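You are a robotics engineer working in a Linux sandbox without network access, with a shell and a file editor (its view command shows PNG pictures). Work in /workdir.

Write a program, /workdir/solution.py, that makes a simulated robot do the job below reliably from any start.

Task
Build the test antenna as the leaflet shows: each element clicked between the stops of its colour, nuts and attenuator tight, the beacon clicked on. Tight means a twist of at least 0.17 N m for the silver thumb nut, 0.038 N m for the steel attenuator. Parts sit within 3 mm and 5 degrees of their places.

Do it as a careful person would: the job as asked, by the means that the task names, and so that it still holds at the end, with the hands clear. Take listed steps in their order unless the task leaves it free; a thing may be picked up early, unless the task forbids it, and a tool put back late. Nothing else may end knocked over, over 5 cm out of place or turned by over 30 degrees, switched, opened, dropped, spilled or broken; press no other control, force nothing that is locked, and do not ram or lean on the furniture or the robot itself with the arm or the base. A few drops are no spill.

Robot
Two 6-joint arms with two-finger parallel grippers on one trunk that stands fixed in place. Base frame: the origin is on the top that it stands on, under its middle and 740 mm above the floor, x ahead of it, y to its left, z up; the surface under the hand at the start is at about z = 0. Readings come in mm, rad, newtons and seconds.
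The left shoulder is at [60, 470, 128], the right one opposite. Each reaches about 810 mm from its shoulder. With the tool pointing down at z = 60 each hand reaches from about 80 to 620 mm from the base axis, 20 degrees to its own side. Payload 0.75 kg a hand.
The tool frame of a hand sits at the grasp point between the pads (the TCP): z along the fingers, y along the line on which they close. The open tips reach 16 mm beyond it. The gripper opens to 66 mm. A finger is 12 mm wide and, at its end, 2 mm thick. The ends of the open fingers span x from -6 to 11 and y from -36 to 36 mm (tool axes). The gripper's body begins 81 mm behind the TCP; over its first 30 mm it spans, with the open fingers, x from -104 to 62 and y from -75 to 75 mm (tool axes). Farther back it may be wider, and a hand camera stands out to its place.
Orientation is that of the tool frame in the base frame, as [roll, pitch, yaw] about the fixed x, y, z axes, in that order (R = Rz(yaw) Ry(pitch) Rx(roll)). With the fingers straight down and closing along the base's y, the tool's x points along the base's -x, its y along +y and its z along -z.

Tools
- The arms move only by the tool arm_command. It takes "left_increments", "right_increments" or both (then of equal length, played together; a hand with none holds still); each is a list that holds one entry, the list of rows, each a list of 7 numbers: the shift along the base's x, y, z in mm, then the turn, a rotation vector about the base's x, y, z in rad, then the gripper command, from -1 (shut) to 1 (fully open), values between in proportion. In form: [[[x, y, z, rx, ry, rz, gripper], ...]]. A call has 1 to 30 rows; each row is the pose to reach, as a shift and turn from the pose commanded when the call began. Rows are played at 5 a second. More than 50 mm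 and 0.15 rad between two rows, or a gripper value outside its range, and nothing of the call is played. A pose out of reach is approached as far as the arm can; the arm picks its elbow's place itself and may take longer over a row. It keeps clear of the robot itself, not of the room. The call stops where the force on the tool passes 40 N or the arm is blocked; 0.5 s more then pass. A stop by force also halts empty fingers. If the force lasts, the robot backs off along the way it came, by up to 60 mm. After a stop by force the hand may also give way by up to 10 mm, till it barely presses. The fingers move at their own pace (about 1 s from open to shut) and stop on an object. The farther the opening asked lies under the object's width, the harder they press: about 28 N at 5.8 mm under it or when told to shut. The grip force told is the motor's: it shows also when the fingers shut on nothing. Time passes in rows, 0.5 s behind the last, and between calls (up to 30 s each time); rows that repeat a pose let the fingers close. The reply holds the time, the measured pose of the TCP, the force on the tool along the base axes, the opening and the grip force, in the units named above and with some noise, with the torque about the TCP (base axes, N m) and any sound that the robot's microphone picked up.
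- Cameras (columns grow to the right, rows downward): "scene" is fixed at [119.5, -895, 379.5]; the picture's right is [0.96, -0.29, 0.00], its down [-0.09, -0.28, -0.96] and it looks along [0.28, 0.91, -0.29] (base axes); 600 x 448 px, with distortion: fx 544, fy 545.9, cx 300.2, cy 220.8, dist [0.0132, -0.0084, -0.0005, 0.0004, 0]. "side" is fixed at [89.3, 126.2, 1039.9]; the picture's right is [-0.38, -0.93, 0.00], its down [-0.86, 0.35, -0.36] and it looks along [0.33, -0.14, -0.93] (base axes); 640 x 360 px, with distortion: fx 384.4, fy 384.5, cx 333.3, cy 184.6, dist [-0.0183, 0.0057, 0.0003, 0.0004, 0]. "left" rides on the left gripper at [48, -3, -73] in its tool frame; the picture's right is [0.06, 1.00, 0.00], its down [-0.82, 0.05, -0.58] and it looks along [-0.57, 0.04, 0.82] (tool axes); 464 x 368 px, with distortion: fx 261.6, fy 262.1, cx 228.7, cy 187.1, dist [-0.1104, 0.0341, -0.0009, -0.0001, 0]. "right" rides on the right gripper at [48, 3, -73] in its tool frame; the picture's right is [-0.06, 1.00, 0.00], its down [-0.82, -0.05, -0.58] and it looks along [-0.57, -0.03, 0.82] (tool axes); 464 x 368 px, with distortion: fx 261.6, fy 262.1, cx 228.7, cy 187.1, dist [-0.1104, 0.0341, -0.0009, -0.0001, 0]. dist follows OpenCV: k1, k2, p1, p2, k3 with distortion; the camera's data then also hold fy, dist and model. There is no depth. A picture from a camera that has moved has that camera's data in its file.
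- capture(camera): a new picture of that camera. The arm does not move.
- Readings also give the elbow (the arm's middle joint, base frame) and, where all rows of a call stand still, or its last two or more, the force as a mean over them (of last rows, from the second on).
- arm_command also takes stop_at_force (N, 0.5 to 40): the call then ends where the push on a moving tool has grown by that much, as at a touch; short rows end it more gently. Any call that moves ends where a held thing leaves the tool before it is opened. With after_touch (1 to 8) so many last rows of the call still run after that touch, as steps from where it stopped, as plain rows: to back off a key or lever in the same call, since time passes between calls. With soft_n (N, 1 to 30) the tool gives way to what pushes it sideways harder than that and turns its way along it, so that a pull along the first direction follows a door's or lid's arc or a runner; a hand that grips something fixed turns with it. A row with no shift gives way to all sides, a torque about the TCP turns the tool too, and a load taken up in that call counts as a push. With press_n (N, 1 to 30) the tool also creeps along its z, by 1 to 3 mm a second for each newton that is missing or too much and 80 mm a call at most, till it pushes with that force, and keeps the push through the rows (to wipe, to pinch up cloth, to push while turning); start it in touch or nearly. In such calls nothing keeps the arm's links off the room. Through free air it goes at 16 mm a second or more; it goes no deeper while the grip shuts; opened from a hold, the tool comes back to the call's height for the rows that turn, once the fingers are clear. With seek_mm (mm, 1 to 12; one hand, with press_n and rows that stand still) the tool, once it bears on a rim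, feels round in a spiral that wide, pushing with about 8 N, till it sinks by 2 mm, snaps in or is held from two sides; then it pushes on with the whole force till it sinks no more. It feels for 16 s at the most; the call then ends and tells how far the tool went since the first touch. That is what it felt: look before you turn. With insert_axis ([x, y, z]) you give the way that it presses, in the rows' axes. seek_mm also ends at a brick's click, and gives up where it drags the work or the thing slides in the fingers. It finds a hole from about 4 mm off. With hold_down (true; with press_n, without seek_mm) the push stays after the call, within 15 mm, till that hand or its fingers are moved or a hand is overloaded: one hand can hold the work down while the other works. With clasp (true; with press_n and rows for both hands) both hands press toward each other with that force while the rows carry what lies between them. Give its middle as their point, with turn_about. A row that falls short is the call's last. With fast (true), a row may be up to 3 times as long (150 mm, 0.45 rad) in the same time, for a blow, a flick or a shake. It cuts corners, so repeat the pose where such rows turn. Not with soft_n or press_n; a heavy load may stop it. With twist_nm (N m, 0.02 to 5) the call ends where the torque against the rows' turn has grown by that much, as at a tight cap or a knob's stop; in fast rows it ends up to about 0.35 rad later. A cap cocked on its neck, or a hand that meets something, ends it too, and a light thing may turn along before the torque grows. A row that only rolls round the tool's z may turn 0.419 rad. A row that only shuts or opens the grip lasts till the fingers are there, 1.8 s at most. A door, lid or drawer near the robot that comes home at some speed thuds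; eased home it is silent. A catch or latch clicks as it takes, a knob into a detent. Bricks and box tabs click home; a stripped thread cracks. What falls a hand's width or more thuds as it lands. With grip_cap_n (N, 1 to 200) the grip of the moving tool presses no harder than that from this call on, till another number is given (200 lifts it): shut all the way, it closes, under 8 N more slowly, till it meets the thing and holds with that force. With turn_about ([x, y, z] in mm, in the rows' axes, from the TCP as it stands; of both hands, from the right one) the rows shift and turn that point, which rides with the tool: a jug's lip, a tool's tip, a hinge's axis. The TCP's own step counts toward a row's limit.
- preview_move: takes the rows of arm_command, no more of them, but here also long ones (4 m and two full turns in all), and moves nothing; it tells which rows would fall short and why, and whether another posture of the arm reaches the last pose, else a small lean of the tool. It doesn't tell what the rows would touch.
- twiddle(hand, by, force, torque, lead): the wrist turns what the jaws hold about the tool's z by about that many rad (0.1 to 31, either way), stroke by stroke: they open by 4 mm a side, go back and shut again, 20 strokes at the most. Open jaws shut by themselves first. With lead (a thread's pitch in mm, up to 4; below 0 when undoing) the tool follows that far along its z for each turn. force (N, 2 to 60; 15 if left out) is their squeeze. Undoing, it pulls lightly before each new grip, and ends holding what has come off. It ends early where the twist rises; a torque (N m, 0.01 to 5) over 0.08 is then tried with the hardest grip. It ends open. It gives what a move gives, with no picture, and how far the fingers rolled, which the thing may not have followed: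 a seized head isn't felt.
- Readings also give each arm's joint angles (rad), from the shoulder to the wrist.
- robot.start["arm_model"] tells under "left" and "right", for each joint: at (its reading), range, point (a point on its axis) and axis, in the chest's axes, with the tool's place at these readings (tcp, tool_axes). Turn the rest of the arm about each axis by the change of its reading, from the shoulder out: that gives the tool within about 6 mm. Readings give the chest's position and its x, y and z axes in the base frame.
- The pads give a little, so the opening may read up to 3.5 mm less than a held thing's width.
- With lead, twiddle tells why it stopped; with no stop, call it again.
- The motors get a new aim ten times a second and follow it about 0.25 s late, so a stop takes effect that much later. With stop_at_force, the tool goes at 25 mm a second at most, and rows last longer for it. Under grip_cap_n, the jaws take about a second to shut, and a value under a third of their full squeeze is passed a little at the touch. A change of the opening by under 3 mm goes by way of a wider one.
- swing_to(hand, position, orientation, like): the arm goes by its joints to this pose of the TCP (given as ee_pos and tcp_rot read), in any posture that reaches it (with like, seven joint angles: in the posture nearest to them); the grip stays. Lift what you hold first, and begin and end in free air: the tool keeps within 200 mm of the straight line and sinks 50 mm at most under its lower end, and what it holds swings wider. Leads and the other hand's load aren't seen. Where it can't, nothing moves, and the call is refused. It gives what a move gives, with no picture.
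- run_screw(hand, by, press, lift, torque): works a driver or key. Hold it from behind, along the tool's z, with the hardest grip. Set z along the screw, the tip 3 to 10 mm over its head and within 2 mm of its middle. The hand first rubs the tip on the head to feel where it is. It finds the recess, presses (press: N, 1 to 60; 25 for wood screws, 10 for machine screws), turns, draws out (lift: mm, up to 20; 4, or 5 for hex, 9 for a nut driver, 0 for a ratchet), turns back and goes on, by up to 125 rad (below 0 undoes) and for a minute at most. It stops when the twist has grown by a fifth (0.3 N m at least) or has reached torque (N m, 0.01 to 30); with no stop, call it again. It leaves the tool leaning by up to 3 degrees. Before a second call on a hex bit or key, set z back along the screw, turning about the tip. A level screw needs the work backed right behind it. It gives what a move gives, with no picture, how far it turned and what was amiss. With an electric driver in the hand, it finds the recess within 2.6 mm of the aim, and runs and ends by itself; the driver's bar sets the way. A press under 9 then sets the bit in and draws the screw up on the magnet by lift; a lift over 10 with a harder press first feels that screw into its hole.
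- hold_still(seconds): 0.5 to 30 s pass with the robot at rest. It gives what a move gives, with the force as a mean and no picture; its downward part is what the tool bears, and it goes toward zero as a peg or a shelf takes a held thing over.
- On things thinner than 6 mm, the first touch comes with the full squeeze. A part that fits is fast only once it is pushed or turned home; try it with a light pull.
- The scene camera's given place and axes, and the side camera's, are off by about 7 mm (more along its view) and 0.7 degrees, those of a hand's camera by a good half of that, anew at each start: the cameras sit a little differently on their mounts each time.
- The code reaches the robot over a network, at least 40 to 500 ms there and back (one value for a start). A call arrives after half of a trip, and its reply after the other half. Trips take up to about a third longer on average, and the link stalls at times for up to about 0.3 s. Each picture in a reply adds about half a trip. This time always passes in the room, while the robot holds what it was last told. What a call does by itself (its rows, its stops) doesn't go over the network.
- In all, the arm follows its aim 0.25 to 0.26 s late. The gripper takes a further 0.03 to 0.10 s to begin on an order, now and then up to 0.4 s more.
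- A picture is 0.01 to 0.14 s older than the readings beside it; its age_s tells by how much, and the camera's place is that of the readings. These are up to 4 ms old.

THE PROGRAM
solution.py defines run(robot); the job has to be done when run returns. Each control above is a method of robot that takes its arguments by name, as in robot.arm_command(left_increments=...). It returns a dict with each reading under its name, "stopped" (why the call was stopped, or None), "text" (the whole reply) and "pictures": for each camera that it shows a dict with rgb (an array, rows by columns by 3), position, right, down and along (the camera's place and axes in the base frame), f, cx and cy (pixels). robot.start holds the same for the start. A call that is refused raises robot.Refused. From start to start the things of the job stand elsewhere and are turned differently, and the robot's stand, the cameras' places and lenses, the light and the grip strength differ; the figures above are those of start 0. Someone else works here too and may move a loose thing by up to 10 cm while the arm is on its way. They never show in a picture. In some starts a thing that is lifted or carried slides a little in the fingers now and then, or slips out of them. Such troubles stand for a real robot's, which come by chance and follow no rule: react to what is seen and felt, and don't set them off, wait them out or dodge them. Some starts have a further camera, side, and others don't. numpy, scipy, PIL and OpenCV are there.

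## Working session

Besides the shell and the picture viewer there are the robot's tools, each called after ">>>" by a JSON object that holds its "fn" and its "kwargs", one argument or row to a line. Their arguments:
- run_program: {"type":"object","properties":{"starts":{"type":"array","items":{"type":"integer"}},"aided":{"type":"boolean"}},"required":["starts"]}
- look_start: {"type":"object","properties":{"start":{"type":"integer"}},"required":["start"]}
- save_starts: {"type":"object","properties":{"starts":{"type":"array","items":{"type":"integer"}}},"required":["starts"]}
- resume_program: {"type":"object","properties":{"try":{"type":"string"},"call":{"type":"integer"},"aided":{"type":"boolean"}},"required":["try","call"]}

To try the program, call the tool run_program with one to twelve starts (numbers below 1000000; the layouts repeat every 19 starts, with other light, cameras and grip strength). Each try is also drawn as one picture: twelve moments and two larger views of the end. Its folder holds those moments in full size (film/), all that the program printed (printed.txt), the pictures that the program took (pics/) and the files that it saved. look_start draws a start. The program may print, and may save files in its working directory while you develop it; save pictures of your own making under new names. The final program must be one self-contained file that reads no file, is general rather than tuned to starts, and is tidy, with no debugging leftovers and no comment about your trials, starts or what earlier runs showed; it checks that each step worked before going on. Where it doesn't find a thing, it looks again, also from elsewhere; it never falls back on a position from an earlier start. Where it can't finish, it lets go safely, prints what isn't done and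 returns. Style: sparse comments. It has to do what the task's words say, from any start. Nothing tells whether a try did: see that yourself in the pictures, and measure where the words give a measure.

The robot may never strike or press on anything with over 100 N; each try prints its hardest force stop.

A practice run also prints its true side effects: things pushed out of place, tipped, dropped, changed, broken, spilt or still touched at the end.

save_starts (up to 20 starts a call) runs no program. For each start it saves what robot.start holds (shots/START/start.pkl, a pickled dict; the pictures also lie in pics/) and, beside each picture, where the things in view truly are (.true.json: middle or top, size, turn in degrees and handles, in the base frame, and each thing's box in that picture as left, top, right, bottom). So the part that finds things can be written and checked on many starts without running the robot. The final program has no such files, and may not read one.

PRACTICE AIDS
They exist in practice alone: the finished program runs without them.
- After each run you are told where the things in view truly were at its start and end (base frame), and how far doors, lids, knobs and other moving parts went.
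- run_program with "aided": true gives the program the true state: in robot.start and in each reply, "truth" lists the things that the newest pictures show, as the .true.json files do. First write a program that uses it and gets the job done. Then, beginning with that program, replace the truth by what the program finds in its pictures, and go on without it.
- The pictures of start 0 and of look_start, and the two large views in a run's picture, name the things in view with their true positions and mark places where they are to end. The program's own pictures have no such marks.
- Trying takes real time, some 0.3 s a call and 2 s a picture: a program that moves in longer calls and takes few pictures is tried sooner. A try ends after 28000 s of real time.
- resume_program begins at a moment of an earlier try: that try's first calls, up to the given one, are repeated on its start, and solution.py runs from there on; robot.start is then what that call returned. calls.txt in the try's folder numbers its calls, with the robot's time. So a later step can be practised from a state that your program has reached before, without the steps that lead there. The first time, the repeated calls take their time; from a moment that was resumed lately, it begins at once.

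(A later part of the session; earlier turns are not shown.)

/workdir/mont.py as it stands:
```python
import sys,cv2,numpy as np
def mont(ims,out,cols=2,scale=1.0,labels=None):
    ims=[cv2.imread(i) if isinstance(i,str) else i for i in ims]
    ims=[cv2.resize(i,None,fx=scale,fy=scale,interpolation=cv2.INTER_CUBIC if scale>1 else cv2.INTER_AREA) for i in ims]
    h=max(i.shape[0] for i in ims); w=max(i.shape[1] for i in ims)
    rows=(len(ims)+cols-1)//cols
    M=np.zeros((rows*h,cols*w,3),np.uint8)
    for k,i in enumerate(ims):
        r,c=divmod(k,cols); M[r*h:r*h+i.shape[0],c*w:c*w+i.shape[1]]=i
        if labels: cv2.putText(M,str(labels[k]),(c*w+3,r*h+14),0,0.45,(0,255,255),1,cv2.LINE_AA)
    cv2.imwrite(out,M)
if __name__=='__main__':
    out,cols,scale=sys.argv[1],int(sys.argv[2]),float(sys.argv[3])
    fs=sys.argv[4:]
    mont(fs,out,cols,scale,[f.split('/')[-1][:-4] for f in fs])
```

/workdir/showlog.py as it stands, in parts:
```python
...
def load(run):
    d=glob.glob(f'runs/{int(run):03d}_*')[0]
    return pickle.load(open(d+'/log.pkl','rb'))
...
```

>>> {"fn": "run_program", "kwargs": {
  "starts": [190,191,192,193,194,195,196,197,198,199],
  "aided": true
}}

```text
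start 190: the program ran to its end; ended at 129 s after 71 calls; force stops 0; side effects: none; picture: runs/023_start190/film.png
truly, at the start (base frame, mm): aluminium boom middle [273.0, -60.0, 24.0], turned -90.0 degrees; black post middle [468.0, 127.0, 31.0], turned 162.0 degrees; cream bush middle [273.0, 290.0, 14.0], turned 176.0 degrees; black post middle [448.0, -60.0, 31.0], turned -137.0 degrees; cream bush middle [611.0, -321.0, 6.0], turned 44.0 degrees; silver thumb nut middle [295.0, 176.0, 15.0], turned -90.0 degrees; silver thumb nut middle [295.0, -296.0, 15.0], turned -90.0 degrees; black reflector middle [463.0, -347.0, 24.0], turned -14.0 degrees; white dipole middle [518.0, 189.0, 22.0], turned 84.0 degrees; brown director middle [381.0, -306.0, 24.0], turned -103.0 degrees; red director middle [210.0, 56.0, 20.0], turned -79.0 degrees; orange director middle [229.0, -251.0, 24.0], turned -150.0 degrees; yellow director middle [497.0, 271.0, 19.0], turned -57.0 degrees; green director middle [187.0, -155.0, 16.0], turned -145.0 degrees; blue director middle [316.0, 224.0, 24.0], turned -134.0 degrees; purple director middle [505.0, 62.0, 20.0], turned -57.0 degrees
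truly, at the end (base frame, mm): aluminium boom middle [273.0, -60.0, 24.0], turned -90.0 degrees; black post middle [468.0, 127.0, 31.0], turned 162.0 degrees; cream bush middle [273.0, 290.0, 14.0], turned 176.0 degrees; black post middle [448.0, -60.0, 31.0], turned -137.0 degrees; cream bush middle [611.0, -321.0, 6.0], turned 44.0 degrees; silver thumb nut middle [295.0, 176.0, 15.0], turned -90.0 degrees; black reflector middle [463.0, -347.0, 24.0], turned -14.0 degrees; white dipole middle [518.0, 189.0, 22.0], turned 84.0 degrees; brown director middle [381.0, -306.0, 24.0], turned -103.0 degrees; red director middle [210.0, 56.0, 20.0], turned -79.0 degrees; orange director middle [229.0, -251.0, 24.0], turned -150.0 degrees; yellow director middle [497.0, 271.0, 19.0], turned -57.0 degrees; green director middle [187.0, -155.0, 16.0], turned -145.0 degrees; blue director middle [316.0, 224.0, 24.0], turned -134.0 degrees; purple director middle [505.0, 62.0, 20.0], turned -57.0 degrees; steel attenuator middle [438.0, 17.0, 25.0], turned 31.0 degrees
cal 24 3.2686161219999996
scan 8 42 6.746809452000001
cream bush 2
yellow director 2
white dipole 2
silver thumb nut 2
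purple director 2
red director 2
black reflector 2

start 191: the program ran to its end; ended at 114 s after 66 calls; force stops 0; side effects: none; picture: runs/023_start191/film.png
truly, at the start (base frame, mm): aluminium boom middle [273.0, 40.0, 24.0], turned -90.0 degrees; black post middle [154.0, 259.0, 23.0], turned 96.0 degrees; cream bush middle [237.0, 255.0, 14.0], turned -11.0 degrees; black post middle [502.0, 107.0, 23.0], turned -18.0 degrees; cream bush middle [323.0, -303.0, 14.0], turned -79.0 degrees; silver thumb nut middle [295.0, 276.0, 15.0], turned -90.0 degrees; silver thumb nut middle [295.0, -196.0, 15.0], turned -90.0 degrees; black reflector middle [206.0, -213.0, 16.0], turned 121.0 degrees; white dipole middle [192.0, 312.0, 20.0], turned 70.0 degrees; brown director middle [516.0, -263.0, 16.0], turned 17.0 degrees; red director middle [205.0, 65.0, 16.0], turned -7.0 degrees; orange director middle [473.0, -259.0, 24.0], turned -15.0 degrees; yellow director middle [363.0, 282.0, 24.0], turned -156.0 degrees; green director middle [502.0, -24.0, 16.0], turned 172.0 degrees; blue director middle [500.0, 355.0, 16.0], turned 171.0 degrees; purple director middle [365.0, 393.0, 24.0], turned 167.0 degrees
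truly, at the end (base frame, mm): aluminium boom middle [273.0, 40.0, 24.0], turned -90.0 degrees; black post middle [154.0, 259.0, 23.0], turned 96.0 degrees; cream bush middle [237.0, 255.0, 14.0], turned -11.0 degrees; black post middle [502.0, 107.0, 23.0], turned -18.0 degrees; cream bush middle [323.0, -303.0, 14.0], turned -79.0 degrees; silver thumb nut middle [295.0, 276.0, 15.0], turned -90.0 degrees; silver thumb nut middle [295.0, -196.0, 15.0], turned -90.0 degrees; black reflector middle [206.0, -213.0, 16.0], turned 121.0 degrees; white dipole middle [192.0, 312.0, 20.0], turned 70.0 degrees; brown director middle [516.0, -263.0, 16.0], turned 17.0 degrees; red director middle [205.0, 65.0, 16.0], turned -7.0 degrees; orange director middle [473.0, -259.0, 24.0], turned -15.0 degrees; yellow director middle [363.0, 282.0, 24.0], turned -156.0 degrees; green director middle [502.0, -24.0, 16.0], turned 172.0 degrees; blue director middle [500.0, 355.0, 16.0], turned 171.0 degrees; purple director middle [365.0, 393.0, 24.0], turned 167.0 degrees
cal 24 3.213823884
scan 11 49 7.310602001
white dipole 2
silver thumb nut 2
cream bush 2
black reflector 2

start 192: the program ran to its end; ended at 142 s after 67 calls; force stops 0; side effects: none; picture: runs/023_start192/film.png
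truly, at the start (base frame, mm): aluminium boom middle [273.0, -110.0, 24.0], turned -90.0 degrees; black post middle [168.0, 3.0, 23.0], turned 12.0 degrees; cream bush middle [113.0, -44.0, 6.0], turned -111.0 degrees; black post middle [382.0, -352.0, 31.0], turned 123.0 degrees; cream bush middle [131.0, -154.0, 6.0], turned -127.0 degrees; silver thumb nut middle [306.0, 114.0, 15.0], turned -136.0 degrees; silver thumb nut middle [295.0, -346.0, 15.0], turned -90.0 degrees; black reflector middle [434.0, -460.0, 24.0], turned 66.0 degrees; white dipole middle [196.0, 234.0, 20.0], turned -22.0 degrees; brown director middle [499.0, -278.0, 20.0], turned -82.0 degrees; red director middle [529.0, 154.0, 16.0], turned 10.0 degrees; orange director middle [500.0, -397.0, 16.0], turned -176.0 degrees; yellow director middle [194.0, 143.0, 16.0], turned 7.0 degrees; green director middle [236.0, -424.0, 24.0], turned 1.0 degrees; blue director middle [359.0, 253.0, 24.0], turned -115.0 degrees; purple director middle [240.0, 126.0, 24.0], turned 34.0 degrees
truly, at the end (base frame, mm): aluminium boom middle [273.0, -110.0, 24.0], turned -90.0 degrees; black post middle [168.0, 3.0, 23.0], turned 12.0 degrees; cream bush middle [113.0, -44.0, 6.0], turned -111.0 degrees; black post middle [382.0, -352.0, 31.0], turned 123.0 degrees; cream bush middle [131.0, -154.0, 6.0], turned -127.0 degrees; silver thumb nut middle [306.0, 114.0, 15.0], turned -136.0 degrees; silver thumb nut middle [295.0, -346.0, 15.0], turned -90.0 degrees; black reflector middle [434.0, -460.0, 24.0], turned 66.0 degrees; white dipole middle [196.0, 234.0, 20.0], turned -22.0 degrees; brown director middle [499.0, -278.0, 20.0], turned -82.0 degrees; red director middle [529.0, 154.0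, 16.0], turned 10.0 degrees; orange director middle [500.0, -397.0, 16.0], turned -176.0 degrees; yellow director middle [194.0, 143.0, 16.0], turned 7.0 degrees; green director middle [236.0, -424.0, 24.0], turned 1.0 degrees; blue director middle [359.0, 253.0, 24.0], turned -115.0 degrees; purple director middle [240.0, 126.0, 24.0], turned 34.0 degrees
cal 24 3.1553882890000002
scan 9 45 7.528019348000001
white dipole 2
silver thumb nut 2
cream bush 2
brown director 2
black reflector 2

start 193: the program ran to its end; ended at 121 s after 63 calls; force stops 0; side effects: none; picture: runs/023_start193/film.png
truly, at the start (base frame, mm): aluminium boom middle [273.0, -60.0, 24.0], turned -90.0 degrees; black post middle [191.0, 93.0, 23.0], turned 42.0 degrees; cream bush middle [678.0, 201.0, 6.0], turned -173.0 degrees; black post middle [127.0, -220.0, 23.0], turned -174.0 degrees; cream bush middle [237.0, -152.0, 14.0], turned 30.0 degrees; silver thumb nut middle [295.0, 176.0, 15.0], turned -90.0 degrees; silver thumb nut middle [309.0, -281.0, 15.0], turned -2.0 degrees; black reflector middle [514.0, -408.0, 16.0], turned 107.0 degrees; white dipole middle [503.0, 210.0, 20.0], turned 78.0 degrees; brown director middle [261.0, -346.0, 24.0], turned -57.0 degrees; red director middle [482.0, 7.0, 24.0], turned 19.0 degrees; orange director middle [452.0, -208.0, 24.0], turned 18.0 degrees; yellow director middle [247.0, 191.0, 24.0], turned 37.0 degrees; green director middle [187.0, -360.0, 16.0], turned -129.0 degrees; blue director middle [186.0, 179.0, 16.0], turned -6.0 degrees; purple director middle [406.0, 282.0, 24.0], turned -51.0 degrees
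truly, at the end (base frame, mm): aluminium boom middle [273.0, -60.0, 24.0], turned -90.0 degrees; black post middle [191.0, 93.0, 23.0], turned 42.0 degrees; cream bush middle [678.0, 201.0, 6.0], turned -173.0 degrees; black post middle [127.0, -220.0, 23.0], turned -174.0 degrees; cream bush middle [237.0, -152.0, 14.0], turned 30.0 degrees; silver thumb nut middle [295.0, 176.0, 15.0], turned -90.0 degrees; silver thumb nut middle [309.0, -281.0, 15.0], turned -2.0 degrees; black reflector middle [514.0, -408.0, 16.0], turned 107.0 degrees; white dipole middle [503.0, 210.0, 20.0], turned 78.0 degrees; brown director middle [261.0, -346.0, 24.0], turned -57.0 degrees; red director middle [482.0, 7.0, 24.0], turned 19.0 degrees; orange director middle [452.0, -208.0, 24.0], turned 18.0 degrees; yellow director middle [247.0, 191.0, 24.0], turned 37.0 degrees; green director middle [187.0, -360.0, 16.0], turned -129.0 degrees; blue director middle [186.0, 179.0, 16.0], turned -6.0 degrees; purple director middle [406.0, 282.0, 24.0], turned -51.0 degrees
cal 24 3.2653865259999995
scan 9 45 7.299050746999999
white dipole 2
cream bush 2
silver thumb nut 2
black reflector 2

start 194: the program ran to its end; ended at 120 s after 70 calls; force stops 0; side effects: none; picture: runs/023_start194/film.png
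truly, at the start (base frame, mm): aluminium boom middle [273.0, -60.0, 24.0], turned -90.0 degrees; black post middle [470.0, 70.0, 31.0], turned -128.0 degrees; cream bush middle [425.0, 176.0, 14.0], turned -27.0 degrees; black post middle [161.0, -41.0, 23.0], turned -150.0 degrees; cream bush middle [238.0, -133.0, 14.0], turned 8.0 degrees; silver thumb nut middle [312.0, 173.0, 15.0], turned -63.0 degrees; silver thumb nut middle [295.0, -296.0, 15.0], turned -90.0 degrees; black reflector middle [503.0, -344.0, 16.0], turned -96.0 degrees; white dipole middle [508.0, 266.0, 22.0], turned 130.0 degrees; brown director middle [339.0, -360.0, 24.0], turned 120.0 degrees; red director middle [194.0, 153.0, 7.0], turned -25.0 degrees; orange director middle [508.0, -415.0, 16.0], turned -114.0 degrees; yellow director middle [194.0, 235.0, 16.0], turned -150.0 degrees; green director middle [203.0, -318.0, 16.0], turned -149.0 degrees; blue director middle [530.0, 188.0, 16.0], turned 101.0 degrees; purple director middle [212.0, -15.0, 20.0], turned 140.0 degrees
truly, at the end (base frame, mm): aluminium boom middle [273.0, -60.0, 24.0], turned -90.0 degrees; black post middle [470.0, 70.0, 31.0], turned -128.0 degrees; cream bush middle [425.0, 176.0, 14.0], turned -27.0 degrees; black post middle [161.0, -41.0, 23.0], turned -150.0 degrees; cream bush middle [238.0, -133.0, 14.0], turned 8.0 degrees; silver thumb nut middle [312.0, 173.0, 15.0], turned -63.0 degrees; silver thumb nut middle [295.0, -296.0, 15.0], turned -90.0 degrees; black reflector middle [503.0, -344.0, 16.0], turned -96.0 degrees; white dipole middle [508.0, 266.0, 22.0], turned 130.0 degrees; brown director middle [339.0, -360.0, 24.0], turned 120.0 degrees; red director middle [194.0,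 153.0, 7.0], turned -25.0 degrees; orange director middle [508.0, -415.0, 16.0], turned -114.0 degrees; yellow director middle [194.0, 235.0, 16.0], turned -150.0 degrees; green director middle [203.0, -318.0, 16.0], turned -149.0 degrees; blue director middle [530.0, 188.0, 16.0], turned 101.0 degrees; purple director middle [212.0, -15.0, 20.0], turned 140.0 degrees
cal 24 3.247691528
scan 9 45 7.361469711000001
white dipole 2
cream bush 2
silver thumb nut 2
red director 2
purple director 2
black reflector 2

start 195: the program ran to its end; ended at 101 s after 59 calls; force stops 0; side effects: none; picture: runs/023_start195/film.png
truly, at the start (base frame, mm): aluminium boom middle [273.0, -10.0, 24.0], turned -90.0 degrees; black post middle [626.0, 288.0, 23.0], turned -82.0 degrees; cream bush middle [472.0, 168.0, 14.0], turned -106.0 degrees; black post middle [466.0, -300.0, 31.0], turned 178.0 degrees; cream bush middle [149.0, -213.0, 6.0], turned 148.0 degrees; silver thumb nut middle [312.0, 144.0, 15.0], turned -1.0 degrees; silver thumb nut middle [305.0, -257.0, 15.0], turned 76.0 degrees; black reflector middle [177.0, -287.0, 16.0], turned -174.0 degrees; white dipole middle [499.0, 260.0, 20.0], turned -13.0 degrees; brown director middle [389.0, -351.0, 24.0], turned 36.0 degrees; red director middle [190.0, 338.0, 16.0], turned -171.0 degrees; orange director middle [496.0, -124.0, 16.0], turned -168.0 degrees; yellow director middle [185.0, 208.0, 16.0], turned -39.0 degrees; green director middle [166.0, -154.0, 16.0], turned 165.0 degrees; blue director middle [240.0, 293.0, 24.0], turned -106.0 degrees; purple director middle [182.0, 126.0, 16.0], turned 167.0 degrees
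truly, at the end (base frame, mm): aluminium boom middle [273.0, -10.0, 24.0], turned -90.0 degrees; black post middle [626.0, 288.0, 23.0], turned -82.0 degrees; cream bush middle [472.0, 168.0, 14.0], turned -106.0 degrees; black post middle [466.0, -300.0, 31.0], turned 178.0 degrees; cream bush middle [149.0, -213.0, 6.0], turned 148.0 degrees; silver thumb nut middle [312.0, 144.0, 15.0], turned -1.0 degrees; silver thumb nut middle [305.0, -257.0, 15.0], turned 76.0 degrees; black reflector middle [177.0, -287.0, 16.0], turned -174.0 degrees; white dipole middle [499.0, 260.0, 20.0], turned -13.0 degrees; brown director middle [389.0, -351.0, 24.0], turned 36.0 degrees; red director middle [190.0, 338.0, 16.0], turned -171.0 degrees; orange director middle [496.0, -124.0, 16.0], turned -168.0 degrees; yellow director middle [185.0, 208.0, 16.0], turned -39.0 degrees; green director middle [166.0, -154.0, 16.0], turned 165.0 degrees; blue director middle [240.0, 293.0, 24.0], turned -106.0 degrees; purple director middle [182.0, 126.0, 16.0], turned 167.0 degrees
cal 24 2.8880786649999997
scan 9 43 6.825742984
white dipole 2
cream bush 2
silver thumb nut 2
black reflector 2

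start 196: the program ran to its end; ended at 120 s after 71 calls; force stops 0; side effects: none; picture: runs/023_start196/film.png
truly, at the start (base frame, mm): aluminium boom middle [273.0, -60.0, 24.0], turned -90.0 degrees; black post middle [383.0, 188.0, 31.0], turned 33.0 degrees; cream bush middle [490.0, 73.0, 12.0], turned 86.0 degrees; black post middle [159.0, -71.0, 23.0], turned 126.0 degrees; cream bush middle [139.0, -25.0, 6.0], turned 15.0 degrees; silver thumb nut middle [295.0, 176.0, 15.0], turned -90.0 degrees; silver thumb nut middle [295.0, -296.0, 15.0], turned -90.0 degrees; black reflector middle [207.0, -269.0, 16.0], turned 108.0 degrees; white dipole middle [199.0, 240.0, 20.0], turned -26.0 degrees; brown director middle [375.0, -333.0, 24.0], turned -89.0 degrees; red director middle [258.0, 231.0, 24.0], turned 26.0 degrees; orange director middle [184.0, -320.0, 16.0], turned 94.0 degrees; yellow director middle [501.0, 275.0, 16.0], turned 93.0 degrees; green director middle [507.0, -65.0, 7.0], turned -140.0 degrees; blue director middle [200.0, 82.0, 16.0], turned -116.0 degrees; purple director middle [466.0, 194.0, 24.0], turned 123.0 degrees
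truly, at the end (base frame, mm): aluminium boom middle [273.0, -60.0, 24.0], turned -90.0 degrees; black post middle [383.0, 188.0, 31.0], turned 33.0 degrees; cream bush middle [490.0, 73.0, 12.0], turned 86.0 degrees; black post middle [159.0, -71.0, 23.0], turned 126.0 degrees; cream bush middle [139.0, -25.0, 6.0], turned 15.0 degrees; silver thumb nut middle [295.0, 176.0, 15.0], turned -90.0 degrees; silver thumb nut middle [295.0, -296.0, 15.0], turned -90.0 degrees; black reflector middle [207.0, -269.0, 16.0], turned 108.0 degrees; white dipole middle [199.0, 240.0, 20.0], turned -26.0 degrees; brown director middle [375.0, -333.0, 24.0], turned -89.0 degrees; red director middle [258.0, 231.0, 24.0], turned 26.0 degrees; orange director middle [184.0, -320.0, 16.0], turned 94.0 degrees; yellow director middle [501.0, 275.0, 16.0], turned 93.0 degrees; green director middle [507.0, -65.0, 7.0], turned -140.0 degrees; blue director middle [200.0, 82.0, 16.0], turned -116.0 degrees; purple director middle [466.0, 194.0, 24.0], turned 123.0 degrees
cal 24 3.2187720790000003
scan 9 44 7.124650995
white dipole 2
silver thumb nut 2
cream bush 2
cream bush 2
green director 2
black reflector 2

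start 197: the program ran to its end; ended at 116 s after 64 calls; force stops 0; side effects: none; picture: runs/023_start197/film.png
truly, at the start (base frame, mm): aluminium boom middle [273.0, -60.0, 24.0], turned -90.0 degrees; black post middle [478.0, 35.0, 31.0], turned -81.0 degrees; cream bush middle [165.0, 141.0, 6.0], turned -122.0 degrees; black post middle [191.0, -326.0, 23.0], turned -44.0 degrees; cream bush middle [462.0, -185.0, 14.0], turned -178.0 degrees; silver thumb nut middle [299.0, 158.0, 15.0], turned 11.0 degrees; silver thumb nut middle [280.0, -282.0, 15.0], turned 87.0 degrees; black reflector middle [529.0, -331.0, 16.0], turned -115.0 degrees; white dipole middle [418.0, 284.0, 28.0], turned 125.0 degrees; brown director middle [185.0, -397.0, 16.0], turned -147.0 degrees; red director middle [182.0, 183.0, 7.0], turned 49.0 degrees; orange director middle [175.0, -252.0, 16.0], turned 60.0 degrees; yellow director middle [508.0, 206.0, 16.0], turned -91.0 degrees; green director middle [421.0, -317.0, 24.0], turned 171.0 degrees; blue director middle [349.0, 221.0, 24.0], turned -44.0 degrees; purple director middle [207.0, 289.0, 16.0], turned 36.0 degrees
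truly, at the end (base frame, mm): aluminium boom middle [273.0, -60.0, 24.0], turned -90.0 degrees; black post middle [478.0, 35.0, 31.0], turned -81.0 degrees; cream bush middle [165.0, 141.0, 6.0], turned -122.0 degrees; black post middle [191.0, -326.0, 23.0], turned -44.0 degrees; cream bush middle [462.0, -185.0, 14.0], turned -178.0 degrees; silver thumb nut middle [299.0, 158.0, 15.0], turned 11.0 degrees; silver thumb nut middle [280.0, -282.0, 15.0], turned 87.0 degrees; black reflector middle [529.0, -331.0, 16.0], turned -115.0 degrees; white dipole middle [418.0, 284.0, 28.0], turned 125.0 degrees; brown director middle [185.0, -397.0, 16.0], turned -147.0 degrees; red director middle [182.0, 183.0, 7.0], turned 49.0 degrees; orange director middle [175.0, -252.0, 16.0], turned 60.0 degrees; yellow director middle [508.0, 206.0, 16.0], turned -91.0 degrees; green director middle [421.0, -317.0, 24.0], turned 171.0 degrees; blue director middle [349.0, 221.0, 24.0], turned -44.0 degrees; purple director middle [207.0, 289.0, 16.0], turned 36.0 degrees
cal 24 2.905622189
scan 9 43 6.2935835099999995
white dipole 2
red director 2
silver thumb nut 2
cream bush 2
black reflector 2

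start 198: the program ran to its end; ended at 114 s after 65 calls; force stops 0; side effects: none; picture: runs/023_start198/film.png
truly, at the start (base frame, mm): aluminium boom middle [273.0, 40.0, 24.0], turned -90.0 degrees; black post middle [306.0, 98.0, 31.0], turned -174.0 degrees; cream bush middle [369.0, 400.0, 14.0], turned -16.0 degrees; black post middle [235.0, -238.0, 31.0], turned -72.0 degrees; cream bush middle [163.0, -291.0, 6.0], turned -170.0 degrees; silver thumb nut middle [293.0, 292.0, 15.0], turned 25.0 degrees; silver thumb nut middle [279.0, -180.0, 15.0], turned 126.0 degrees; black reflector middle [404.0, -218.0, 24.0], turned -20.0 degrees; white dipole middle [521.0, 324.0, 20.0], turned -16.0 degrees; brown director middle [530.0, -286.0, 16.0], turned -141.0 degrees; red director middle [209.0, 141.0, 16.0], turned 76.0 degrees; orange director middle [433.0, -78.0, 24.0], turned -26.0 degrees; yellow director middle [198.0, 191.0, 16.0], turned 71.0 degrees; green director middle [177.0, -148.0, 16.0], turned -45.0 degrees; blue director middle [510.0, 192.0, 7.0], turned -174.0 degrees; purple director middle [413.0, 330.0, 24.0], turned 121.0 degrees
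truly, at the end (base frame, mm): aluminium boom middle [273.0, 40.0, 24.0], turned -90.0 degrees; black post middle [306.0, 98.0, 31.0], turned -174.0 degrees; cream bush middle [369.0, 400.0, 14.0], turned -16.0 degrees; black post middle [235.0, -238.0, 31.0], turned -72.0 degrees; cream bush middle [163.0, -291.0, 6.0], turned -170.0 degrees; silver thumb nut middle [293.0, 292.0, 15.0], turned 25.0 degrees; silver thumb nut middle [279.0, -180.0, 15.0], turned 126.0 degrees; black reflector middle [404.0, -218.0, 24.0], turned -20.0 degrees; white dipole middle [521.0, 324.0, 20.0], turned -16.0 degrees; brown director middle [530.0, -286.0, 16.0], turned -141.0 degrees; red director middle [209.0, 141.0, 16.0], turned 76.0 degrees; orange director middle [433.0, -78.0, 24.0], turned -26.0 degrees; yellow director middle [198.0, 191.0, 16.0], turned 71.0 degrees; green director middle [177.0, -148.0, 16.0], turned -45.0 degrees; blue director middle [510.0, 192.0, 7.0], turned -174.0 degrees; purple director middle [413.0, 330.0, 24.0], turned 121.0 degrees
cal 24 3.0373384069999996
scan 9 45 6.685354180999999
cream bush 2
white dipole 2
silver thumb nut 2
blue director 2
black reflector 2

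start 199: the program ran to its end; ended at 129 s after 71 calls; force stops 0; side effects: none; picture: runs/023_start199/film.png
truly, at the start (base frame, mm): aluminium boom middle [273.0, 40.0, 24.0], turned -90.0 degrees; black post middle [65.0, 266.0, 23.0], turned -78.0 degrees; cream bush middle [179.0, 72.0, 6.0], turned 116.0 degrees; black post middle [142.0, -125.0, 23.0], turned -91.0 degrees; cream bush middle [416.0, -325.0, 14.0], turned -87.0 degrees; silver thumb nut middle [306.0, 122.0, 15.0], turned 176.0 degrees; silver thumb nut middle [295.0, -196.0, 15.0], turned -90.0 degrees; black reflector middle [484.0, -255.0, 24.0], turned -24.0 degrees; white dipole middle [440.0, 330.0, 28.0], turned -171.0 degrees; brown director middle [211.0, -71.0, 20.0], turned -97.0 degrees; red director middle [491.0, 230.0, 20.0], turned -89.0 degrees; orange director middle [477.0, 53.0, 24.0], turned -18.0 degrees; yellow director middle [518.0, 342.0, 16.0], turned 95.0 degrees; green director middle [445.0, -139.0, 24.0], turned 75.0 degrees; blue director middle [176.0, 258.0, 16.0], turned 150.0 degrees; purple director middle [240.0, 220.0, 24.0], turned 171.0 degrees
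truly, at the end (base frame, mm): aluminium boom middle [273.0, 40.0, 24.0], turned -90.0 degrees; black post middle [65.0, 266.0, 23.0], turned -78.0 degrees; cream bush middle [179.0, 72.0, 6.0], turned 116.0 degrees; black post middle [142.0, -125.0, 23.0], turned -91.0 degrees; cream bush middle [416.0, -325.0, 14.0], turned -87.0 degrees; silver thumb nut middle [306.0, 122.0, 15.0], turned 176.0 degrees; silver thumb nut middle [295.0, -196.0, 15.0], turned -90.0 degrees; black reflector middle [484.0, -255.0, 24.0], turned -24.0 degrees; white dipole middle [440.0, 330.0, 28.0], turned -171.0 degrees; brown director middle [211.0, -71.0, 20.0], turned -97.0 degrees; red director middle [491.0, 230.0, 20.0], turned -89.0 degrees; orange director middle [477.0, 53.0, 24.0], turned -18.0 degrees; yellow director middle [518.0, 342.0, 16.0], turned 95.0 degrees; green director middle [445.0, -139.0, 24.0], turned 75.0 degrees; blue director middle [176.0, 258.0, 16.0], turned 150.0 degrees; purple director middle [240.0, 220.0, 24.0], turned 171.0 degrees
cal 24 3.2009993979999996
scan 10 46 7.117634201
white dipole 2
red director 2
silver thumb nut 2
cream bush 2
brown director 2
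black reflector 2
```

>>> {"fn": "run_program", "kwargs": {
  "starts": [200,201,202,203,204,205,206,207,208],
  "aided": true
}}

```text
start 200: the program ran to its end; ended at 109 s after 60 calls; force stops 0; side effects: none; picture: runs/024_start200/film.png
truly, at the start (base frame, mm): aluminium boom middle [215.0, -14.0, 17.0], turned 104.0 degrees; black post middle [441.0, 66.0, 31.0], turned 104.0 degrees; cream bush middle [441.0, -46.0, 14.0], turned 31.0 degrees; black post middle [385.0, -287.0, 31.0], turned -29.0 degrees; cream bush middle [476.0, -277.0, 14.0], turned 29.0 degrees; silver thumb nut middle [295.0, 176.0, 15.0], turned -90.0 degrees; silver thumb nut middle [277.0, -279.0, 15.0], turned -95.0 degrees; black reflector middle [305.0, -424.0, 24.0], turned -86.0 degrees; white dipole middle [352.0, 286.0, 28.0], turned -27.0 degrees; brown director middle [337.0, -335.0, 24.0], turned 84.0 degrees; red director middle [346.0, 199.0, 24.0], turned 175.0 degrees; orange director middle [234.0, -379.0, 24.0], turned 178.0 degrees; yellow director middle [407.0, 260.0, 25.0], turned 0.0 degrees; green director middle [192.0, -357.0, 16.0], turned -4.0 degrees; blue director middle [169.0, 236.0, 16.0], turned 170.0 degrees; purple director middle [513.0, 206.0, 16.0], turned -59.0 degrees
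truly, at the end (base frame, mm): aluminium boom middle [215.0, -14.0, 17.0], turned 104.0 degrees; black post middle [441.0, 66.0, 31.0], turned 104.0 degrees; cream bush middle [441.0, -46.0, 14.0], turned 31.0 degrees; black post middle [385.0, -287.0, 31.0], turned -29.0 degrees; cream bush middle [476.0, -277.0, 14.0], turned 29.0 degrees; silver thumb nut middle [295.0, 176.0, 15.0], turned -90.0 degrees; silver thumb nut middle [277.0, -279.0, 15.0], turned -95.0 degrees; black reflector middle [305.0, -424.0, 24.0], turned -86.0 degrees; white dipole middle [352.0, 286.0, 28.0], turned -27.0 degrees; brown director middle [337.0, -335.0, 24.0], turned 84.0 degrees; red director middle [346.0, 199.0, 24.0], turned 175.0 degrees; orange director middle [234.0, -379.0, 24.0], turned 178.0 degrees; yellow director middle [407.0, 260.0, 25.0], turned 0.0 degrees; green director middle [192.0, -357.0, 16.0], turned -4.0 degrees; blue director middle [169.0, 236.0, 16.0], turned 170.0 degrees; purple director middle [513.0, 206.0, 16.0], turned -59.0 degrees
cal 24 3.075320832
scan 8 43 7.159116409
white dipole 2
silver thumb nut 2
cream bush 2
black reflector 2

start 201: the program ran to its end; ended at 109 s after 67 calls; force stops 0; side effects: none; picture: runs/024_start201/film.png
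truly, at the start (base frame, mm): aluminium boom middle [225.0, -52.0, 18.0], turned 113.0 degrees; black post middle [507.0, -30.0, 15.0], turned 85.0 degrees; cream bush middle [360.0, 176.0, 14.0], turned -90.0 degrees; black post middle [348.0, -360.0, 31.0], turned 148.0 degrees; cream bush middle [567.0, -337.0, 6.0], turned -178.0 degrees; silver thumb nut middle [295.0, 176.0, 15.0], turned -90.0 degrees; silver thumb nut middle [315.0, -249.0, 15.0], turned 173.0 degrees; black reflector middle [431.0, -201.0, 24.0], turned 11.0 degrees; white dipole middle [523.0, 215.0, 20.0], turned -47.0 degrees; brown director middle [531.0, -409.0, 16.0], turned -157.0 degrees; red director middle [407.0, 225.0, 24.0], turned -71.0 degrees; orange director middle [509.0, -261.0, 7.0], turned 165.0 degrees; yellow director middle [461.0, 294.0, 24.0], turned -75.0 degrees; green director middle [186.0, -359.0, 16.0], turned -1.0 degrees; blue director middle [423.0, 54.0, 24.0], turned -2.0 degrees; purple director middle [238.0, 179.0, 24.0], turned -127.0 degrees
truly, at the end (base frame, mm): aluminium boom middle [225.0, -52.0, 18.0], turned 113.0 degrees; black post middle [507.0, -30.0, 15.0], turned 85.0 degrees; cream bush middle [360.0, 176.0, 14.0], turned -90.0 degrees; black post middle [348.0, -360.0, 31.0], turned 148.0 degrees; cream bush middle [567.0, -337.0, 6.0], turned -178.0 degrees; silver thumb nut middle [295.0, 176.0, 15.0], turned -90.0 degrees; silver thumb nut middle [315.0, -249.0, 15.0], turned 173.0 degrees; black reflector middle [431.0, -201.0, 24.0], turned 11.0 degrees; white dipole middle [523.0, 215.0, 20.0], turned -47.0 degrees; brown director middle [531.0, -409.0, 16.0], turned -157.0 degrees; red director middle [407.0, 225.0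, 24.0], turned -71.0 degrees; orange director middle [509.0, -261.0, 7.0], turned 165.0 degrees; green director middle [186.0, -359.0, 16.0], turned -1.0 degrees; blue director middle [423.0, 54.0, 24.0], turned -2.0 degrees; purple director middle [238.0, 179.0, 24.0], turned -127.0 degrees; steel attenuator middle [462.0, 15.0, 25.0], turned -37.0 degrees
cal 24 3.15977042
scan 8 42 6.137025004
white dipole 2
silver thumb nut 2
cream bush 2
black post 2
black reflector 2
orange director 2

start 202: the program ran to its end; ended at 141 s after 72 calls; force stops 0; side effects: none; picture: runs/024_start202/film.png
truly, at the start (base frame, mm): aluminium boom middle [273.0, -10.0, 24.0], turned -90.0 degrees; black post middle [187.0, 193.0, 9.0], turned 81.0 degrees; cream bush middle [151.0, 29.0, 6.0], turned -42.0 degrees; black post middle [440.0, -307.0, 31.0], turned 19.0 degrees; cream bush middle [125.0, -29.0, 6.0], turned -172.0 degrees; silver thumb nut middle [297.0, 237.0, 16.0], turned 77.0 degrees; silver thumb nut middle [316.0, -259.0, 15.0], turned -146.0 degrees; black reflector middle [507.0, -334.0, 16.0], turned 168.0 degrees; white dipole middle [479.0, 177.0, 28.0], turned 117.0 degrees; brown director middle [213.0, -252.0, 20.0], turned -147.0 degrees; red director middle [395.0, 352.0, 24.0], turned -123.0 degrees; orange director middle [496.0, -201.0, 19.0], turned 133.0 degrees; yellow director middle [528.0, 272.0, 16.0], turned -65.0 degrees; green director middle [209.0, -185.0, 16.0], turned -16.0 degrees; blue director middle [411.0, 248.0, 24.0], turned -87.0 degrees; purple director middle [212.0, 304.0, 16.0], turned 23.0 degrees
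truly, at the end (base frame, mm): aluminium boom middle [273.0, -10.0, 24.0], turned -90.0 degrees; black post middle [187.0, 193.0, 9.0], turned 81.0 degrees; cream bush middle [151.0, 29.0, 6.0], turned -42.0 degrees; black post middle [440.0, -307.0, 31.0], turned 19.0 degrees; cream bush middle [125.0, -29.0, 6.0], turned -172.0 degrees; silver thumb nut middle [297.0, 237.0, 16.0], turned 77.0 degrees; silver thumb nut middle [316.0, -259.0, 15.0], turned -146.0 degrees; black reflector middle [507.0, -334.0, 16.0], turned 168.0 degrees; white dipole middle [479.0, 177.0, 28.0], turned 117.0 degrees; brown director middle [213.0, -252.0, 20.0], turned -147.0 degrees; red director middle [395.0, 352.0, 24.0], turned -123.0 degrees; orange director middle [496.0, -201.0, 19.0], turned 133.0 degrees; yellow director middle [528.0, 272.0, 16.0], turned -65.0 degrees; green director middle [209.0, -185.0, 16.0], turned -16.0 degrees; blue director middle [411.0, 248.0, 24.0], turned -87.0 degrees; purple director middle [212.0, 304.0, 16.0], turned 23.0 degrees
cal 24 3.228844973
scan 8 43 7.586654004000001
silver thumb nut 2
black post 2
white dipole 2
cream bush 2
orange director 2
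brown director 2
black reflector 2

start 203: the program ran to its end; ended at 104 s after 63 calls; force stops 0; side effects: none; picture: runs/024_start203/film.png
truly, at the start (base frame, mm): aluminium boom middle [273.0, 40.0, 24.0], turned -90.0 degrees; black post middle [572.0, 295.0, 23.0], turned -163.0 degrees; cream bush middle [547.0, 366.0, 6.0], turned 8.0 degrees; black post middle [172.0, -264.0, 23.0], turned -14.0 degrees; cream bush middle [145.0, -313.0, 6.0], turned 93.0 degrees; silver thumb nut middle [311.0, 266.0, 15.0], turned 59.0 degrees; silver thumb nut middle [295.0, -196.0, 15.0], turned -90.0 degrees; black reflector middle [410.0, -255.0, 24.0], turned -34.0 degrees; white dipole middle [436.0, 201.0, 28.0], turned 173.0 degrees; brown director middle [328.0, -236.0, 24.0], turned 107.0 degrees; red director middle [226.0, 295.0, 24.0], turned 170.0 degrees; orange director middle [549.0, -211.0, 16.0], turned -71.0 degrees; yellow director middle [289.0, 400.0, 24.0], turned 127.0 degrees; green director middle [438.0, -113.0, 24.0], turned -46.0 degrees; blue director middle [306.0, 324.0, 24.0], turned -4.0 degrees; purple director middle [170.0, 151.0, 16.0], turned -158.0 degrees
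truly, at the end (base frame, mm): aluminium boom middle [273.0, 40.0, 24.0], turned -90.0 degrees; black post middle [572.0, 295.0, 23.0], turned -163.0 degrees; cream bush middle [547.0, 366.0, 6.0], turned 8.0 degrees; black post middle [172.0, -264.0, 23.0], turned -14.0 degrees; cream bush middle [145.0, -313.0, 6.0], turned 93.0 degrees; silver thumb nut middle [311.0, 266.0, 15.0], turned 59.0 degrees; silver thumb nut middle [295.0, -196.0, 15.0], turned -90.0 degrees; black reflector middle [410.0, -255.0, 24.0], turned -34.0 degrees; white dipole middle [436.0, 201.0, 28.0], turned 173.0 degrees; brown director middle [328.0, -236.0, 24.0], turned 107.0 degrees; red director middle [226.0, 295.0, 24.0], turned 170.0 degrees; orange director middle [549.0, -211.0, 16.0], turned -71.0 degrees; yellow director middle [289.0, 400.0, 24.0], turned 127.0 degrees; green director middle [438.0, -113.0, 24.0], turned -46.0 degrees; blue director middle [306.0, 324.0, 24.0], turned -4.0 degrees; purple director middle [170.0, 151.0, 16.0], turned -158.0 degrees
cal 24 3.280335255
scan 10 46 7.1613323829999995
cream bush 2
silver thumb nut 2
white dipole 2
black reflector 2

start 204: the program ran to its end; ended at 109 s after 61 calls; force stops 0; side effects: none; picture: runs/024_start204/film.png
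truly, at the start (base frame, mm): aluminium boom middle [273.0, 40.0, 24.0], turned -90.0 degrees; black post middle [86.0, 152.0, 23.0], turned 31.0 degrees; cream bush middle [183.0, 233.0, 6.0], turned -82.0 degrees; black post middle [234.0, -91.0, 31.0], turned 53.0 degrees; cream bush middle [185.0, -272.0, 6.0], turned 42.0 degrees; silver thumb nut middle [283.0, 262.0, 15.0], turned -3.0 degrees; silver thumb nut middle [295.0, -196.0, 15.0], turned -90.0 degrees; black reflector middle [450.0, -126.0, 24.0], turned -164.0 degrees; white dipole middle [553.0, 310.0, 20.0], turned -19.0 degrees; brown director middle [193.0, 56.0, 16.0], turned -60.0 degrees; red director middle [188.0, 143.0, 16.0], turned -7.0 degrees; orange director middle [401.0, -227.0, 24.0], turned -178.0 degrees; yellow director middle [470.0, 268.0, 24.0], turned 23.0 degrees; green director middle [348.0, -242.0, 24.0], turned 103.0 degrees; blue director middle [389.0, 287.0, 24.0], turned 49.0 degrees; purple director middle [447.0, 176.0, 24.0], turned 119.0 degrees
truly, at the end (base frame, mm): aluminium boom middle [273.0, 40.0, 24.0], turned -90.0 degrees; black post middle [86.0, 152.0, 23.0], turned 31.0 degrees; cream bush middle [183.0, 233.0, 6.0], turned -82.0 degrees; black post middle [234.0, -91.0, 31.0], turned 53.0 degrees; cream bush middle [185.0, -272.0, 6.0], turned 42.0 degrees; silver thumb nut middle [283.0, 262.0, 15.0], turned -3.0 degrees; silver thumb nut middle [295.0, -196.0, 15.0], turned -90.0 degrees; black reflector middle [450.0, -126.0, 24.0], turned -164.0 degrees; white dipole middle [553.0, 310.0, 20.0], turned -19.0 degrees; brown director middle [193.0, 56.0, 16.0], turned -60.0 degrees; red director middle [188.0, 143.0, 16.0], turned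 -7.0 degrees; orange director middle [401.0, -227.0, 24.0], turned -178.0 degrees; yellow director middle [470.0, 268.0, 24.0], turned 23.0 degrees; green director middle [348.0, -242.0, 24.0], turned 103.0 degrees; blue director middle [389.0, 287.0, 24.0], turned 49.0 degrees; purple director middle [447.0, 176.0, 24.0], turned 119.0 degrees
cal 24 3.276102023
scan 10 45 7.158320107000001
white dipole 2
silver thumb nut 2
cream bush 2
black reflector 2

start 205: the program ran to its end; ended at 114 s after 67 calls; force stops 0; side effects: none; picture: runs/024_start205/film.png
truly, at the start (base frame, mm): aluminium boom middle [197.0, -125.0, 14.0], turned 80.0 degrees; black post middle [556.0, 215.0, 23.0], turned -175.0 degrees; cream bush middle [163.0, 159.0, 6.0], turned -69.0 degrees; black post middle [291.0, -159.0, 31.0], turned 129.0 degrees; cream bush middle [493.0, 11.0, 11.0], turned -102.0 degrees; silver thumb nut middle [295.0, 176.0, 15.0], turned -90.0 degrees; silver thumb nut middle [295.0, -296.0, 15.0], turned -90.0 degrees; black reflector middle [529.0, -403.0, 16.0], turned -170.0 degrees; white dipole middle [455.0, 260.0, 29.0], turned 0.0 degrees; brown director middle [254.0, -362.0, 24.0], turned 74.0 degrees; red director middle [505.0, 278.0, 16.0], turned 135.0 degrees; orange director middle [466.0, -237.0, 24.0], turned 64.0 degrees; yellow director middle [468.0, 82.0, 24.0], turned 108.0 degrees; green director middle [335.0, -380.0, 25.0], turned 0.0 degrees; blue director middle [213.0, 173.0, 19.0], turned 37.0 degrees; purple director middle [173.0, 250.0, 16.0], turned -178.0 degrees
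truly, at the end (base frame, mm): aluminium boom middle [197.0, -125.0, 14.0], turned 80.0 degrees; black post middle [556.0, 215.0, 23.0], turned -175.0 degrees; cream bush middle [163.0, 159.0, 6.0], turned -69.0 degrees; black post middle [291.0, -159.0, 31.0], turned 129.0 degrees; cream bush middle [493.0, 11.0, 11.0], turned -102.0 degrees; silver thumb nut middle [295.0, 176.0, 15.0], turned -90.0 degrees; silver thumb nut middle [295.0, -296.0, 15.0], turned -90.0 degrees; black reflector middle [529.0, -403.0, 16.0], turned -170.0 degrees; white dipole middle [455.0, 260.0, 29.0], turned 0.0 degrees; brown director middle [254.0, -362.0, 24.0], turned 74.0 degrees; red director middle [505.0, 278.0, 16.0], turned 135.0 degrees; orange director middle [466.0, -237.0, 24.0], turned 64.0 degrees; yellow director middle [468.0, 82.0, 24.0], turned 108.0 degrees; green director middle [335.0, -380.0, 25.0], turned 0.0 degrees; blue director middle [213.0, 173.0, 19.0], turned 37.0 degrees; purple director middle [173.0, 250.0, 16.0], turned -178.0 degrees
cal 24 3.153677875
scan 8 42 6.998680962
white dipole 2
silver thumb nut 2
blue director 2
cream bush 2
cream bush 2
black reflector 2

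start 206: the program ran to its end; ended at 124 s after 73 calls; force stops 0; side effects: none; picture: runs/024_start206/film.png
truly, at the start (base frame, mm): aluminium boom middle [273.0, -110.0, 24.0], turned -90.0 degrees; black post middle [145.0, 77.0, 23.0], turned -45.0 degrees; cream bush middle [466.0, 175.0, 14.0], turned -1.0 degrees; black post middle [306.0, -259.0, 31.0], turned -10.0 degrees; cream bush middle [498.0, -228.0, 6.0], turned -5.0 degrees; silver thumb nut middle [295.0, 126.0, 15.0], turned -90.0 degrees; silver thumb nut middle [304.0, -327.0, 15.0], turned 178.0 degrees; black reflector middle [493.0, -319.0, 19.0], turned 19.0 degrees; white dipole middle [500.0, 117.0, 22.0], turned 83.0 degrees; brown director middle [438.0, -396.0, 24.0], turned -18.0 degrees; red director middle [527.0, 234.0, 16.0], turned 89.0 degrees; orange director middle [235.0, -268.0, 24.0], turned -7.0 degrees; yellow director middle [490.0, 33.0, 19.0], turned 34.0 degrees; green director middle [219.0, -417.0, 19.0], turned 88.0 degrees; blue director middle [218.0, 34.0, 19.0], turned -14.0 degrees; purple director middle [167.0, -108.0, 16.0], turned 155.0 degrees
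truly, at the end (base frame, mm): aluminium boom middle [273.0, -110.0, 24.0], turned -90.0 degrees; black post middle [145.0, 77.0, 23.0], turned -45.0 degrees; cream bush middle [466.0, 175.0, 14.0], turned -1.0 degrees; black post middle [306.0, -259.0, 31.0], turned -10.0 degrees; cream bush middle [498.0, -228.0, 6.0], turned -5.0 degrees; silver thumb nut middle [304.0, -327.0, 15.0], turned 178.0 degrees; black reflector middle [493.0, -319.0, 19.0], turned 19.0 degrees; white dipole middle [500.0, 117.0, 22.0], turned 83.0 degrees; brown director middle [438.0, -396.0, 24.0], turned -18.0 degrees; red director middle [527.0, 234.0, 16.0], turned 89.0 degrees; orange director middle [235.0, -268.0, 24.0], turned -7.0 degrees; yellow director middle [490.0, 33.0, 19.0], turned 34.0 degrees; green director middle [219.0, -417.0, 19.0], turned 88.0 degrees; blue director middle [218.0, 34.0, 19.0], turned -14.0 degrees; purple director middle [167.0, -108.0, 16.0], turned 155.0 degrees; steel attenuator middle [455.0, -92.0, 25.0], turned -69.0 degrees
cal 24 3.1812863929999997
scan 9 44 7.004362899
cream bush 2
silver thumb nut 2
white dipole 2
blue director 2
yellow director 2
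black reflector 2
green director 2

start 207: the program ran to its end; ended at 80 s after 40 calls; force stops 0; side effects: none; picture: runs/024_start207/film.png
truly, at the start (base frame, mm): aluminium boom middle [273.0, -110.0, 24.0], turned -90.0 degrees; black post middle [116.0, -3.0, 23.0], turned -67.0 degrees; cream bush middle [231.0, 128.0, 14.0], turned 38.0 degrees; black post middle [463.0, -230.0, 31.0], turned -47.0 degrees; cream bush middle [394.0, -350.0, 14.0], turned 0.0 degrees; silver thumb nut middle [295.0, 126.0, 15.0], turned -90.0 degrees; silver thumb nut middle [305.0, -340.0, 16.0], turned 56.0 degrees; black reflector middle [463.0, -397.0, 24.0], turned -171.0 degrees; white dipole middle [549.0, 211.0, 20.0], turned 44.0 degrees; brown director middle [436.0, -288.0, 24.0], turned 28.0 degrees; red director middle [473.0, -36.0, 24.0], turned 5.0 degrees; orange director middle [219.0, -419.0, 19.0], turned -107.0 degrees; yellow director middle [457.0, 40.0, 24.0], turned 96.0 degrees; green director middle [526.0, -449.0, 16.0], turned 118.0 degrees; blue director middle [343.0, 179.0, 24.0], turned 95.0 degrees; purple director middle [192.0, -62.0, 16.0], turned 58.0 degrees
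truly, at the end (base frame, mm): aluminium boom middle [273.0, -110.0, 24.0], turned -90.0 degrees; black post middle [116.0, -3.0, 23.0], turned -67.0 degrees; cream bush middle [231.0, 128.0, 14.0], turned 38.0 degrees; black post middle [463.0, -230.0, 31.0], turned -47.0 degrees; cream bush middle [394.0, -350.0, 14.0], turned 0.0 degrees; silver thumb nut middle [295.0, 126.0, 15.0], turned -90.0 degrees; silver thumb nut middle [305.0, -340.0, 16.0], turned 56.0 degrees; black reflector middle [463.0, -397.0, 24.0], turned -171.0 degrees; white dipole middle [549.0, 211.0, 20.0], turned 44.0 degrees; brown director middle [436.0, -288.0, 24.0], turned 28.0 degrees; red director middle [473.0, -36.0, 24.0], turned 5.0 degrees; orange director middle [219.0, -419.0, 19.0], turned -107.0 degrees; yellow director middle [457.0, 40.0, 24.0], turned 96.0 degrees; green director middle [526.0, -449.0, 16.0], turned 118.0 degrees; blue director middle [343.0, 179.0, 24.0], turned 95.0 degrees; purple director middle [192.0, -62.0, 16.0], turned 58.0 degrees
cal 24 3.4026131599999996
Traceback (most recent call last):
  File "solution.py", line 991, in run
    try: main(R)
         ~~~~^^^
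  File "solution.py", line 997, in main
    V2=S.scan(S.spots(REGION),280,V); print('scan',len(V2),R.n,time.process_time()-t)
  File "solution.py", line 947, in scan
    self.fly(view.arm, view.tool, OPEN)
    ~~~~~~~~^^^^^^^^^^^^^^^^^^^^^^^^^^^
  File "solution.py", line 866, in fly
    arm.play(path, opening)
    ~~~~~~~~^^^^^^^^^^^^^^^
  File "solution.py", line 600, in play
    raise Trouble(stop)
<run_path>.Trouble: stopped in row 6 (left hand): the arm was blocked (upper arm on something outside); the commanded pose is now the measured one

start 208: the program ran to its end; ended at 113 s after 60 calls; force stops 0; side effects: none; picture: runs/024_start208/film.png
truly, at the start (base frame, mm): aluminium boom middle [188.0, -63.0, 14.0], turned 100.0 degrees; black post middle [456.0, -15.0, 31.0], turned -134.0 degrees; cream bush middle [293.0, 64.0, 14.0], turned 123.0 degrees; black post middle [262.0, -183.0, 31.0], turned 122.0 degrees; cream bush middle [281.0, -255.0, 14.0], turned -91.0 degrees; silver thumb nut middle [295.0, 126.0, 15.0], turned -90.0 degrees; silver thumb nut middle [295.0, -346.0, 15.0], turned -90.0 degrees; black reflector middle [182.0, -330.0, 16.0], turned -20.0 degrees; white dipole middle [438.0, 138.0, 28.0], turned 114.0 degrees; brown director middle [368.0, -396.0, 24.0], turned -63.0 degrees; red director middle [534.0, 142.0, 16.0], turned -65.0 degrees; orange director middle [239.0, -334.0, 24.0], turned -120.0 degrees; yellow director middle [176.0, 216.0, 16.0], turned 79.0 degrees; green director middle [240.0, -448.0, 24.0], turned 4.0 degrees; blue director middle [293.0, -81.0, 24.0], turned -72.0 degrees; purple director middle [304.0, 175.0, 24.0], turned -128.0 degrees
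truly, at the end (base frame, mm): aluminium boom middle [188.0, -63.0, 14.0], turned 100.0 degrees; black post middle [456.0, -15.0, 31.0], turned -134.0 degrees; cream bush middle [293.0, 64.0, 14.0], turned 123.0 degrees; black post middle [262.0, -183.0, 31.0], turned 122.0 degrees; cream bush middle [281.0, -255.0, 14.0], turned -91.0 degrees; silver thumb nut middle [295.0, 126.0, 15.0], turned -90.0 degrees; silver thumb nut middle [295.0, -346.0, 15.0], turned -90.0 degrees; black reflector middle [182.0, -330.0, 16.0], turned -20.0 degrees; white dipole middle [438.0, 138.0, 28.0], turned 114.0 degrees; brown director middle [368.0, -396.0, 24.0], turned -63.0 degrees; red director middle [534.0, 142.0, 16.0], turned -65.0 degrees; orange director middle [239.0, -334.0, 24.0], turned -120.0 degrees; yellow director middle [176.0, 216.0, 16.0], turned 79.0 degrees; green director middle [240.0, -448.0, 24.0], turned 4.0 degrees; blue director middle [293.0, -81.0, 24.0], turned -72.0 degrees; purple director middle [304.0, 175.0, 24.0], turned -128.0 degrees
cal 24 3.421457117
scan 8 42 7.149810153999999
white dipole 2
silver thumb nut 2
cream bush 2
black reflector 2
```

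```bash
cd /workdir && cat > t7.py <<'E'
from dev import *
L=pickle.load(open('runs/024_start207/log.pkl','rb'))
for n,k,r in L[-7:]:
    if 'left_ee_pos' in r: print(n,r['left_ee_pos'],r['left_tcp_rot'],r['left_joint angles'],r['left_elbow'],r['left_contact_force'],r['stopped'], np.array(k['left_increments'][0][-1]) if 'left_increments' in k else '')
print(L[0][2]['arm_model']['left']['range'])
m=[]
for f in glob.glob('runs/02[34]*/log.pkl'):
    L=pickle.load(open(f,'rb'))
    for s in ('left','right'):
        q=min([r[s+'_joint angles'] for n,k,r in L if 'left_ee_pos' in r],key=lambda q:q[1]); m.append((q[1],q[0],s,f[5:17]))
print(sorted(m)[:10])
E
python3 t7.py; ls runs/024_start207/film | tail -4
```

```text
arm_command [247.9, 396.5, 236.9] [3.112, -0.031, 2.682] [0.405, -0.501, 0.0, 2.016, -0.031, 1.658, -0.058] [-24.5, 507.0, 417.5] [2.3, -0.6, -0.7] None 
arm_command [247.8, 396.5, 237.0] [3.112, -0.031, 2.682] [0.405, -0.501, 0.0, 2.016, -0.031, 1.658, -0.058] [-22.9, 507.5, 420.4] [1.3, -0.7, 0.1] None 
arm_command [247.8, 396.6, 237.1] [3.112, -0.031, 2.682] [0.405, -0.503, 0.0, 2.016, -0.031, 1.658, -0.058] [-22.9, 507.5, 420.4] [0.0, 0.0, -1.1] None 
arm_command [238.1, 370.1, 225.5] [3.059, -0.146, 2.259] [0.625, -0.438, 0.0, 2.018, -0.117, 1.682, -0.271] [2.3, 511.0, 426.4] [0.3, -1.0, 0.7] stopped in row 6 (left hand): the arm was blocked (upper arm on something outside); the commanded pose is now the measured one [ -73.94 -109.14  -33.07    0.56    0.19   -1.79    1.  ]
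hold_still [238.1, 370.1, 225.5] [3.061, -0.145, 2.26] [0.623, -0.438, 0.0, 2.018, -0.117, 1.682, -0.271] [2.3, 511.0, 426.4] [0.0, -2.6, 0.5] None 
[[-3.05433, 3.05433], [-1.81514, 1.22173], [0.0, 0.0], [0.03491, 3.10669], [-3.05433, 3.05433], [-1.8326, 2.19911], [-3.05433, 3.05433]]
[(-0.634, 2.117, 'right', '024_start207'), (-0.634, 2.154, 'right', '024_start206'), (-0.625, 2.084, 'right', '023_start192'), (-0.611, 2.128, 'right', '024_start208'), (-0.592, 0.705, 'left', '023_start190'), (-0.569, 1.065, 'right', '023_start195'), (-0.555, 0.431, 'left', '023_start199'), (-0.545, 0.478, 'left', '023_start198'), (-0.543, 1.705, 'right', '024_start205'), (-0.539, 1.499, 'left', '023_start194')]
08_56s.png
09_71s.png
10_77s.png
11_80s.png
```

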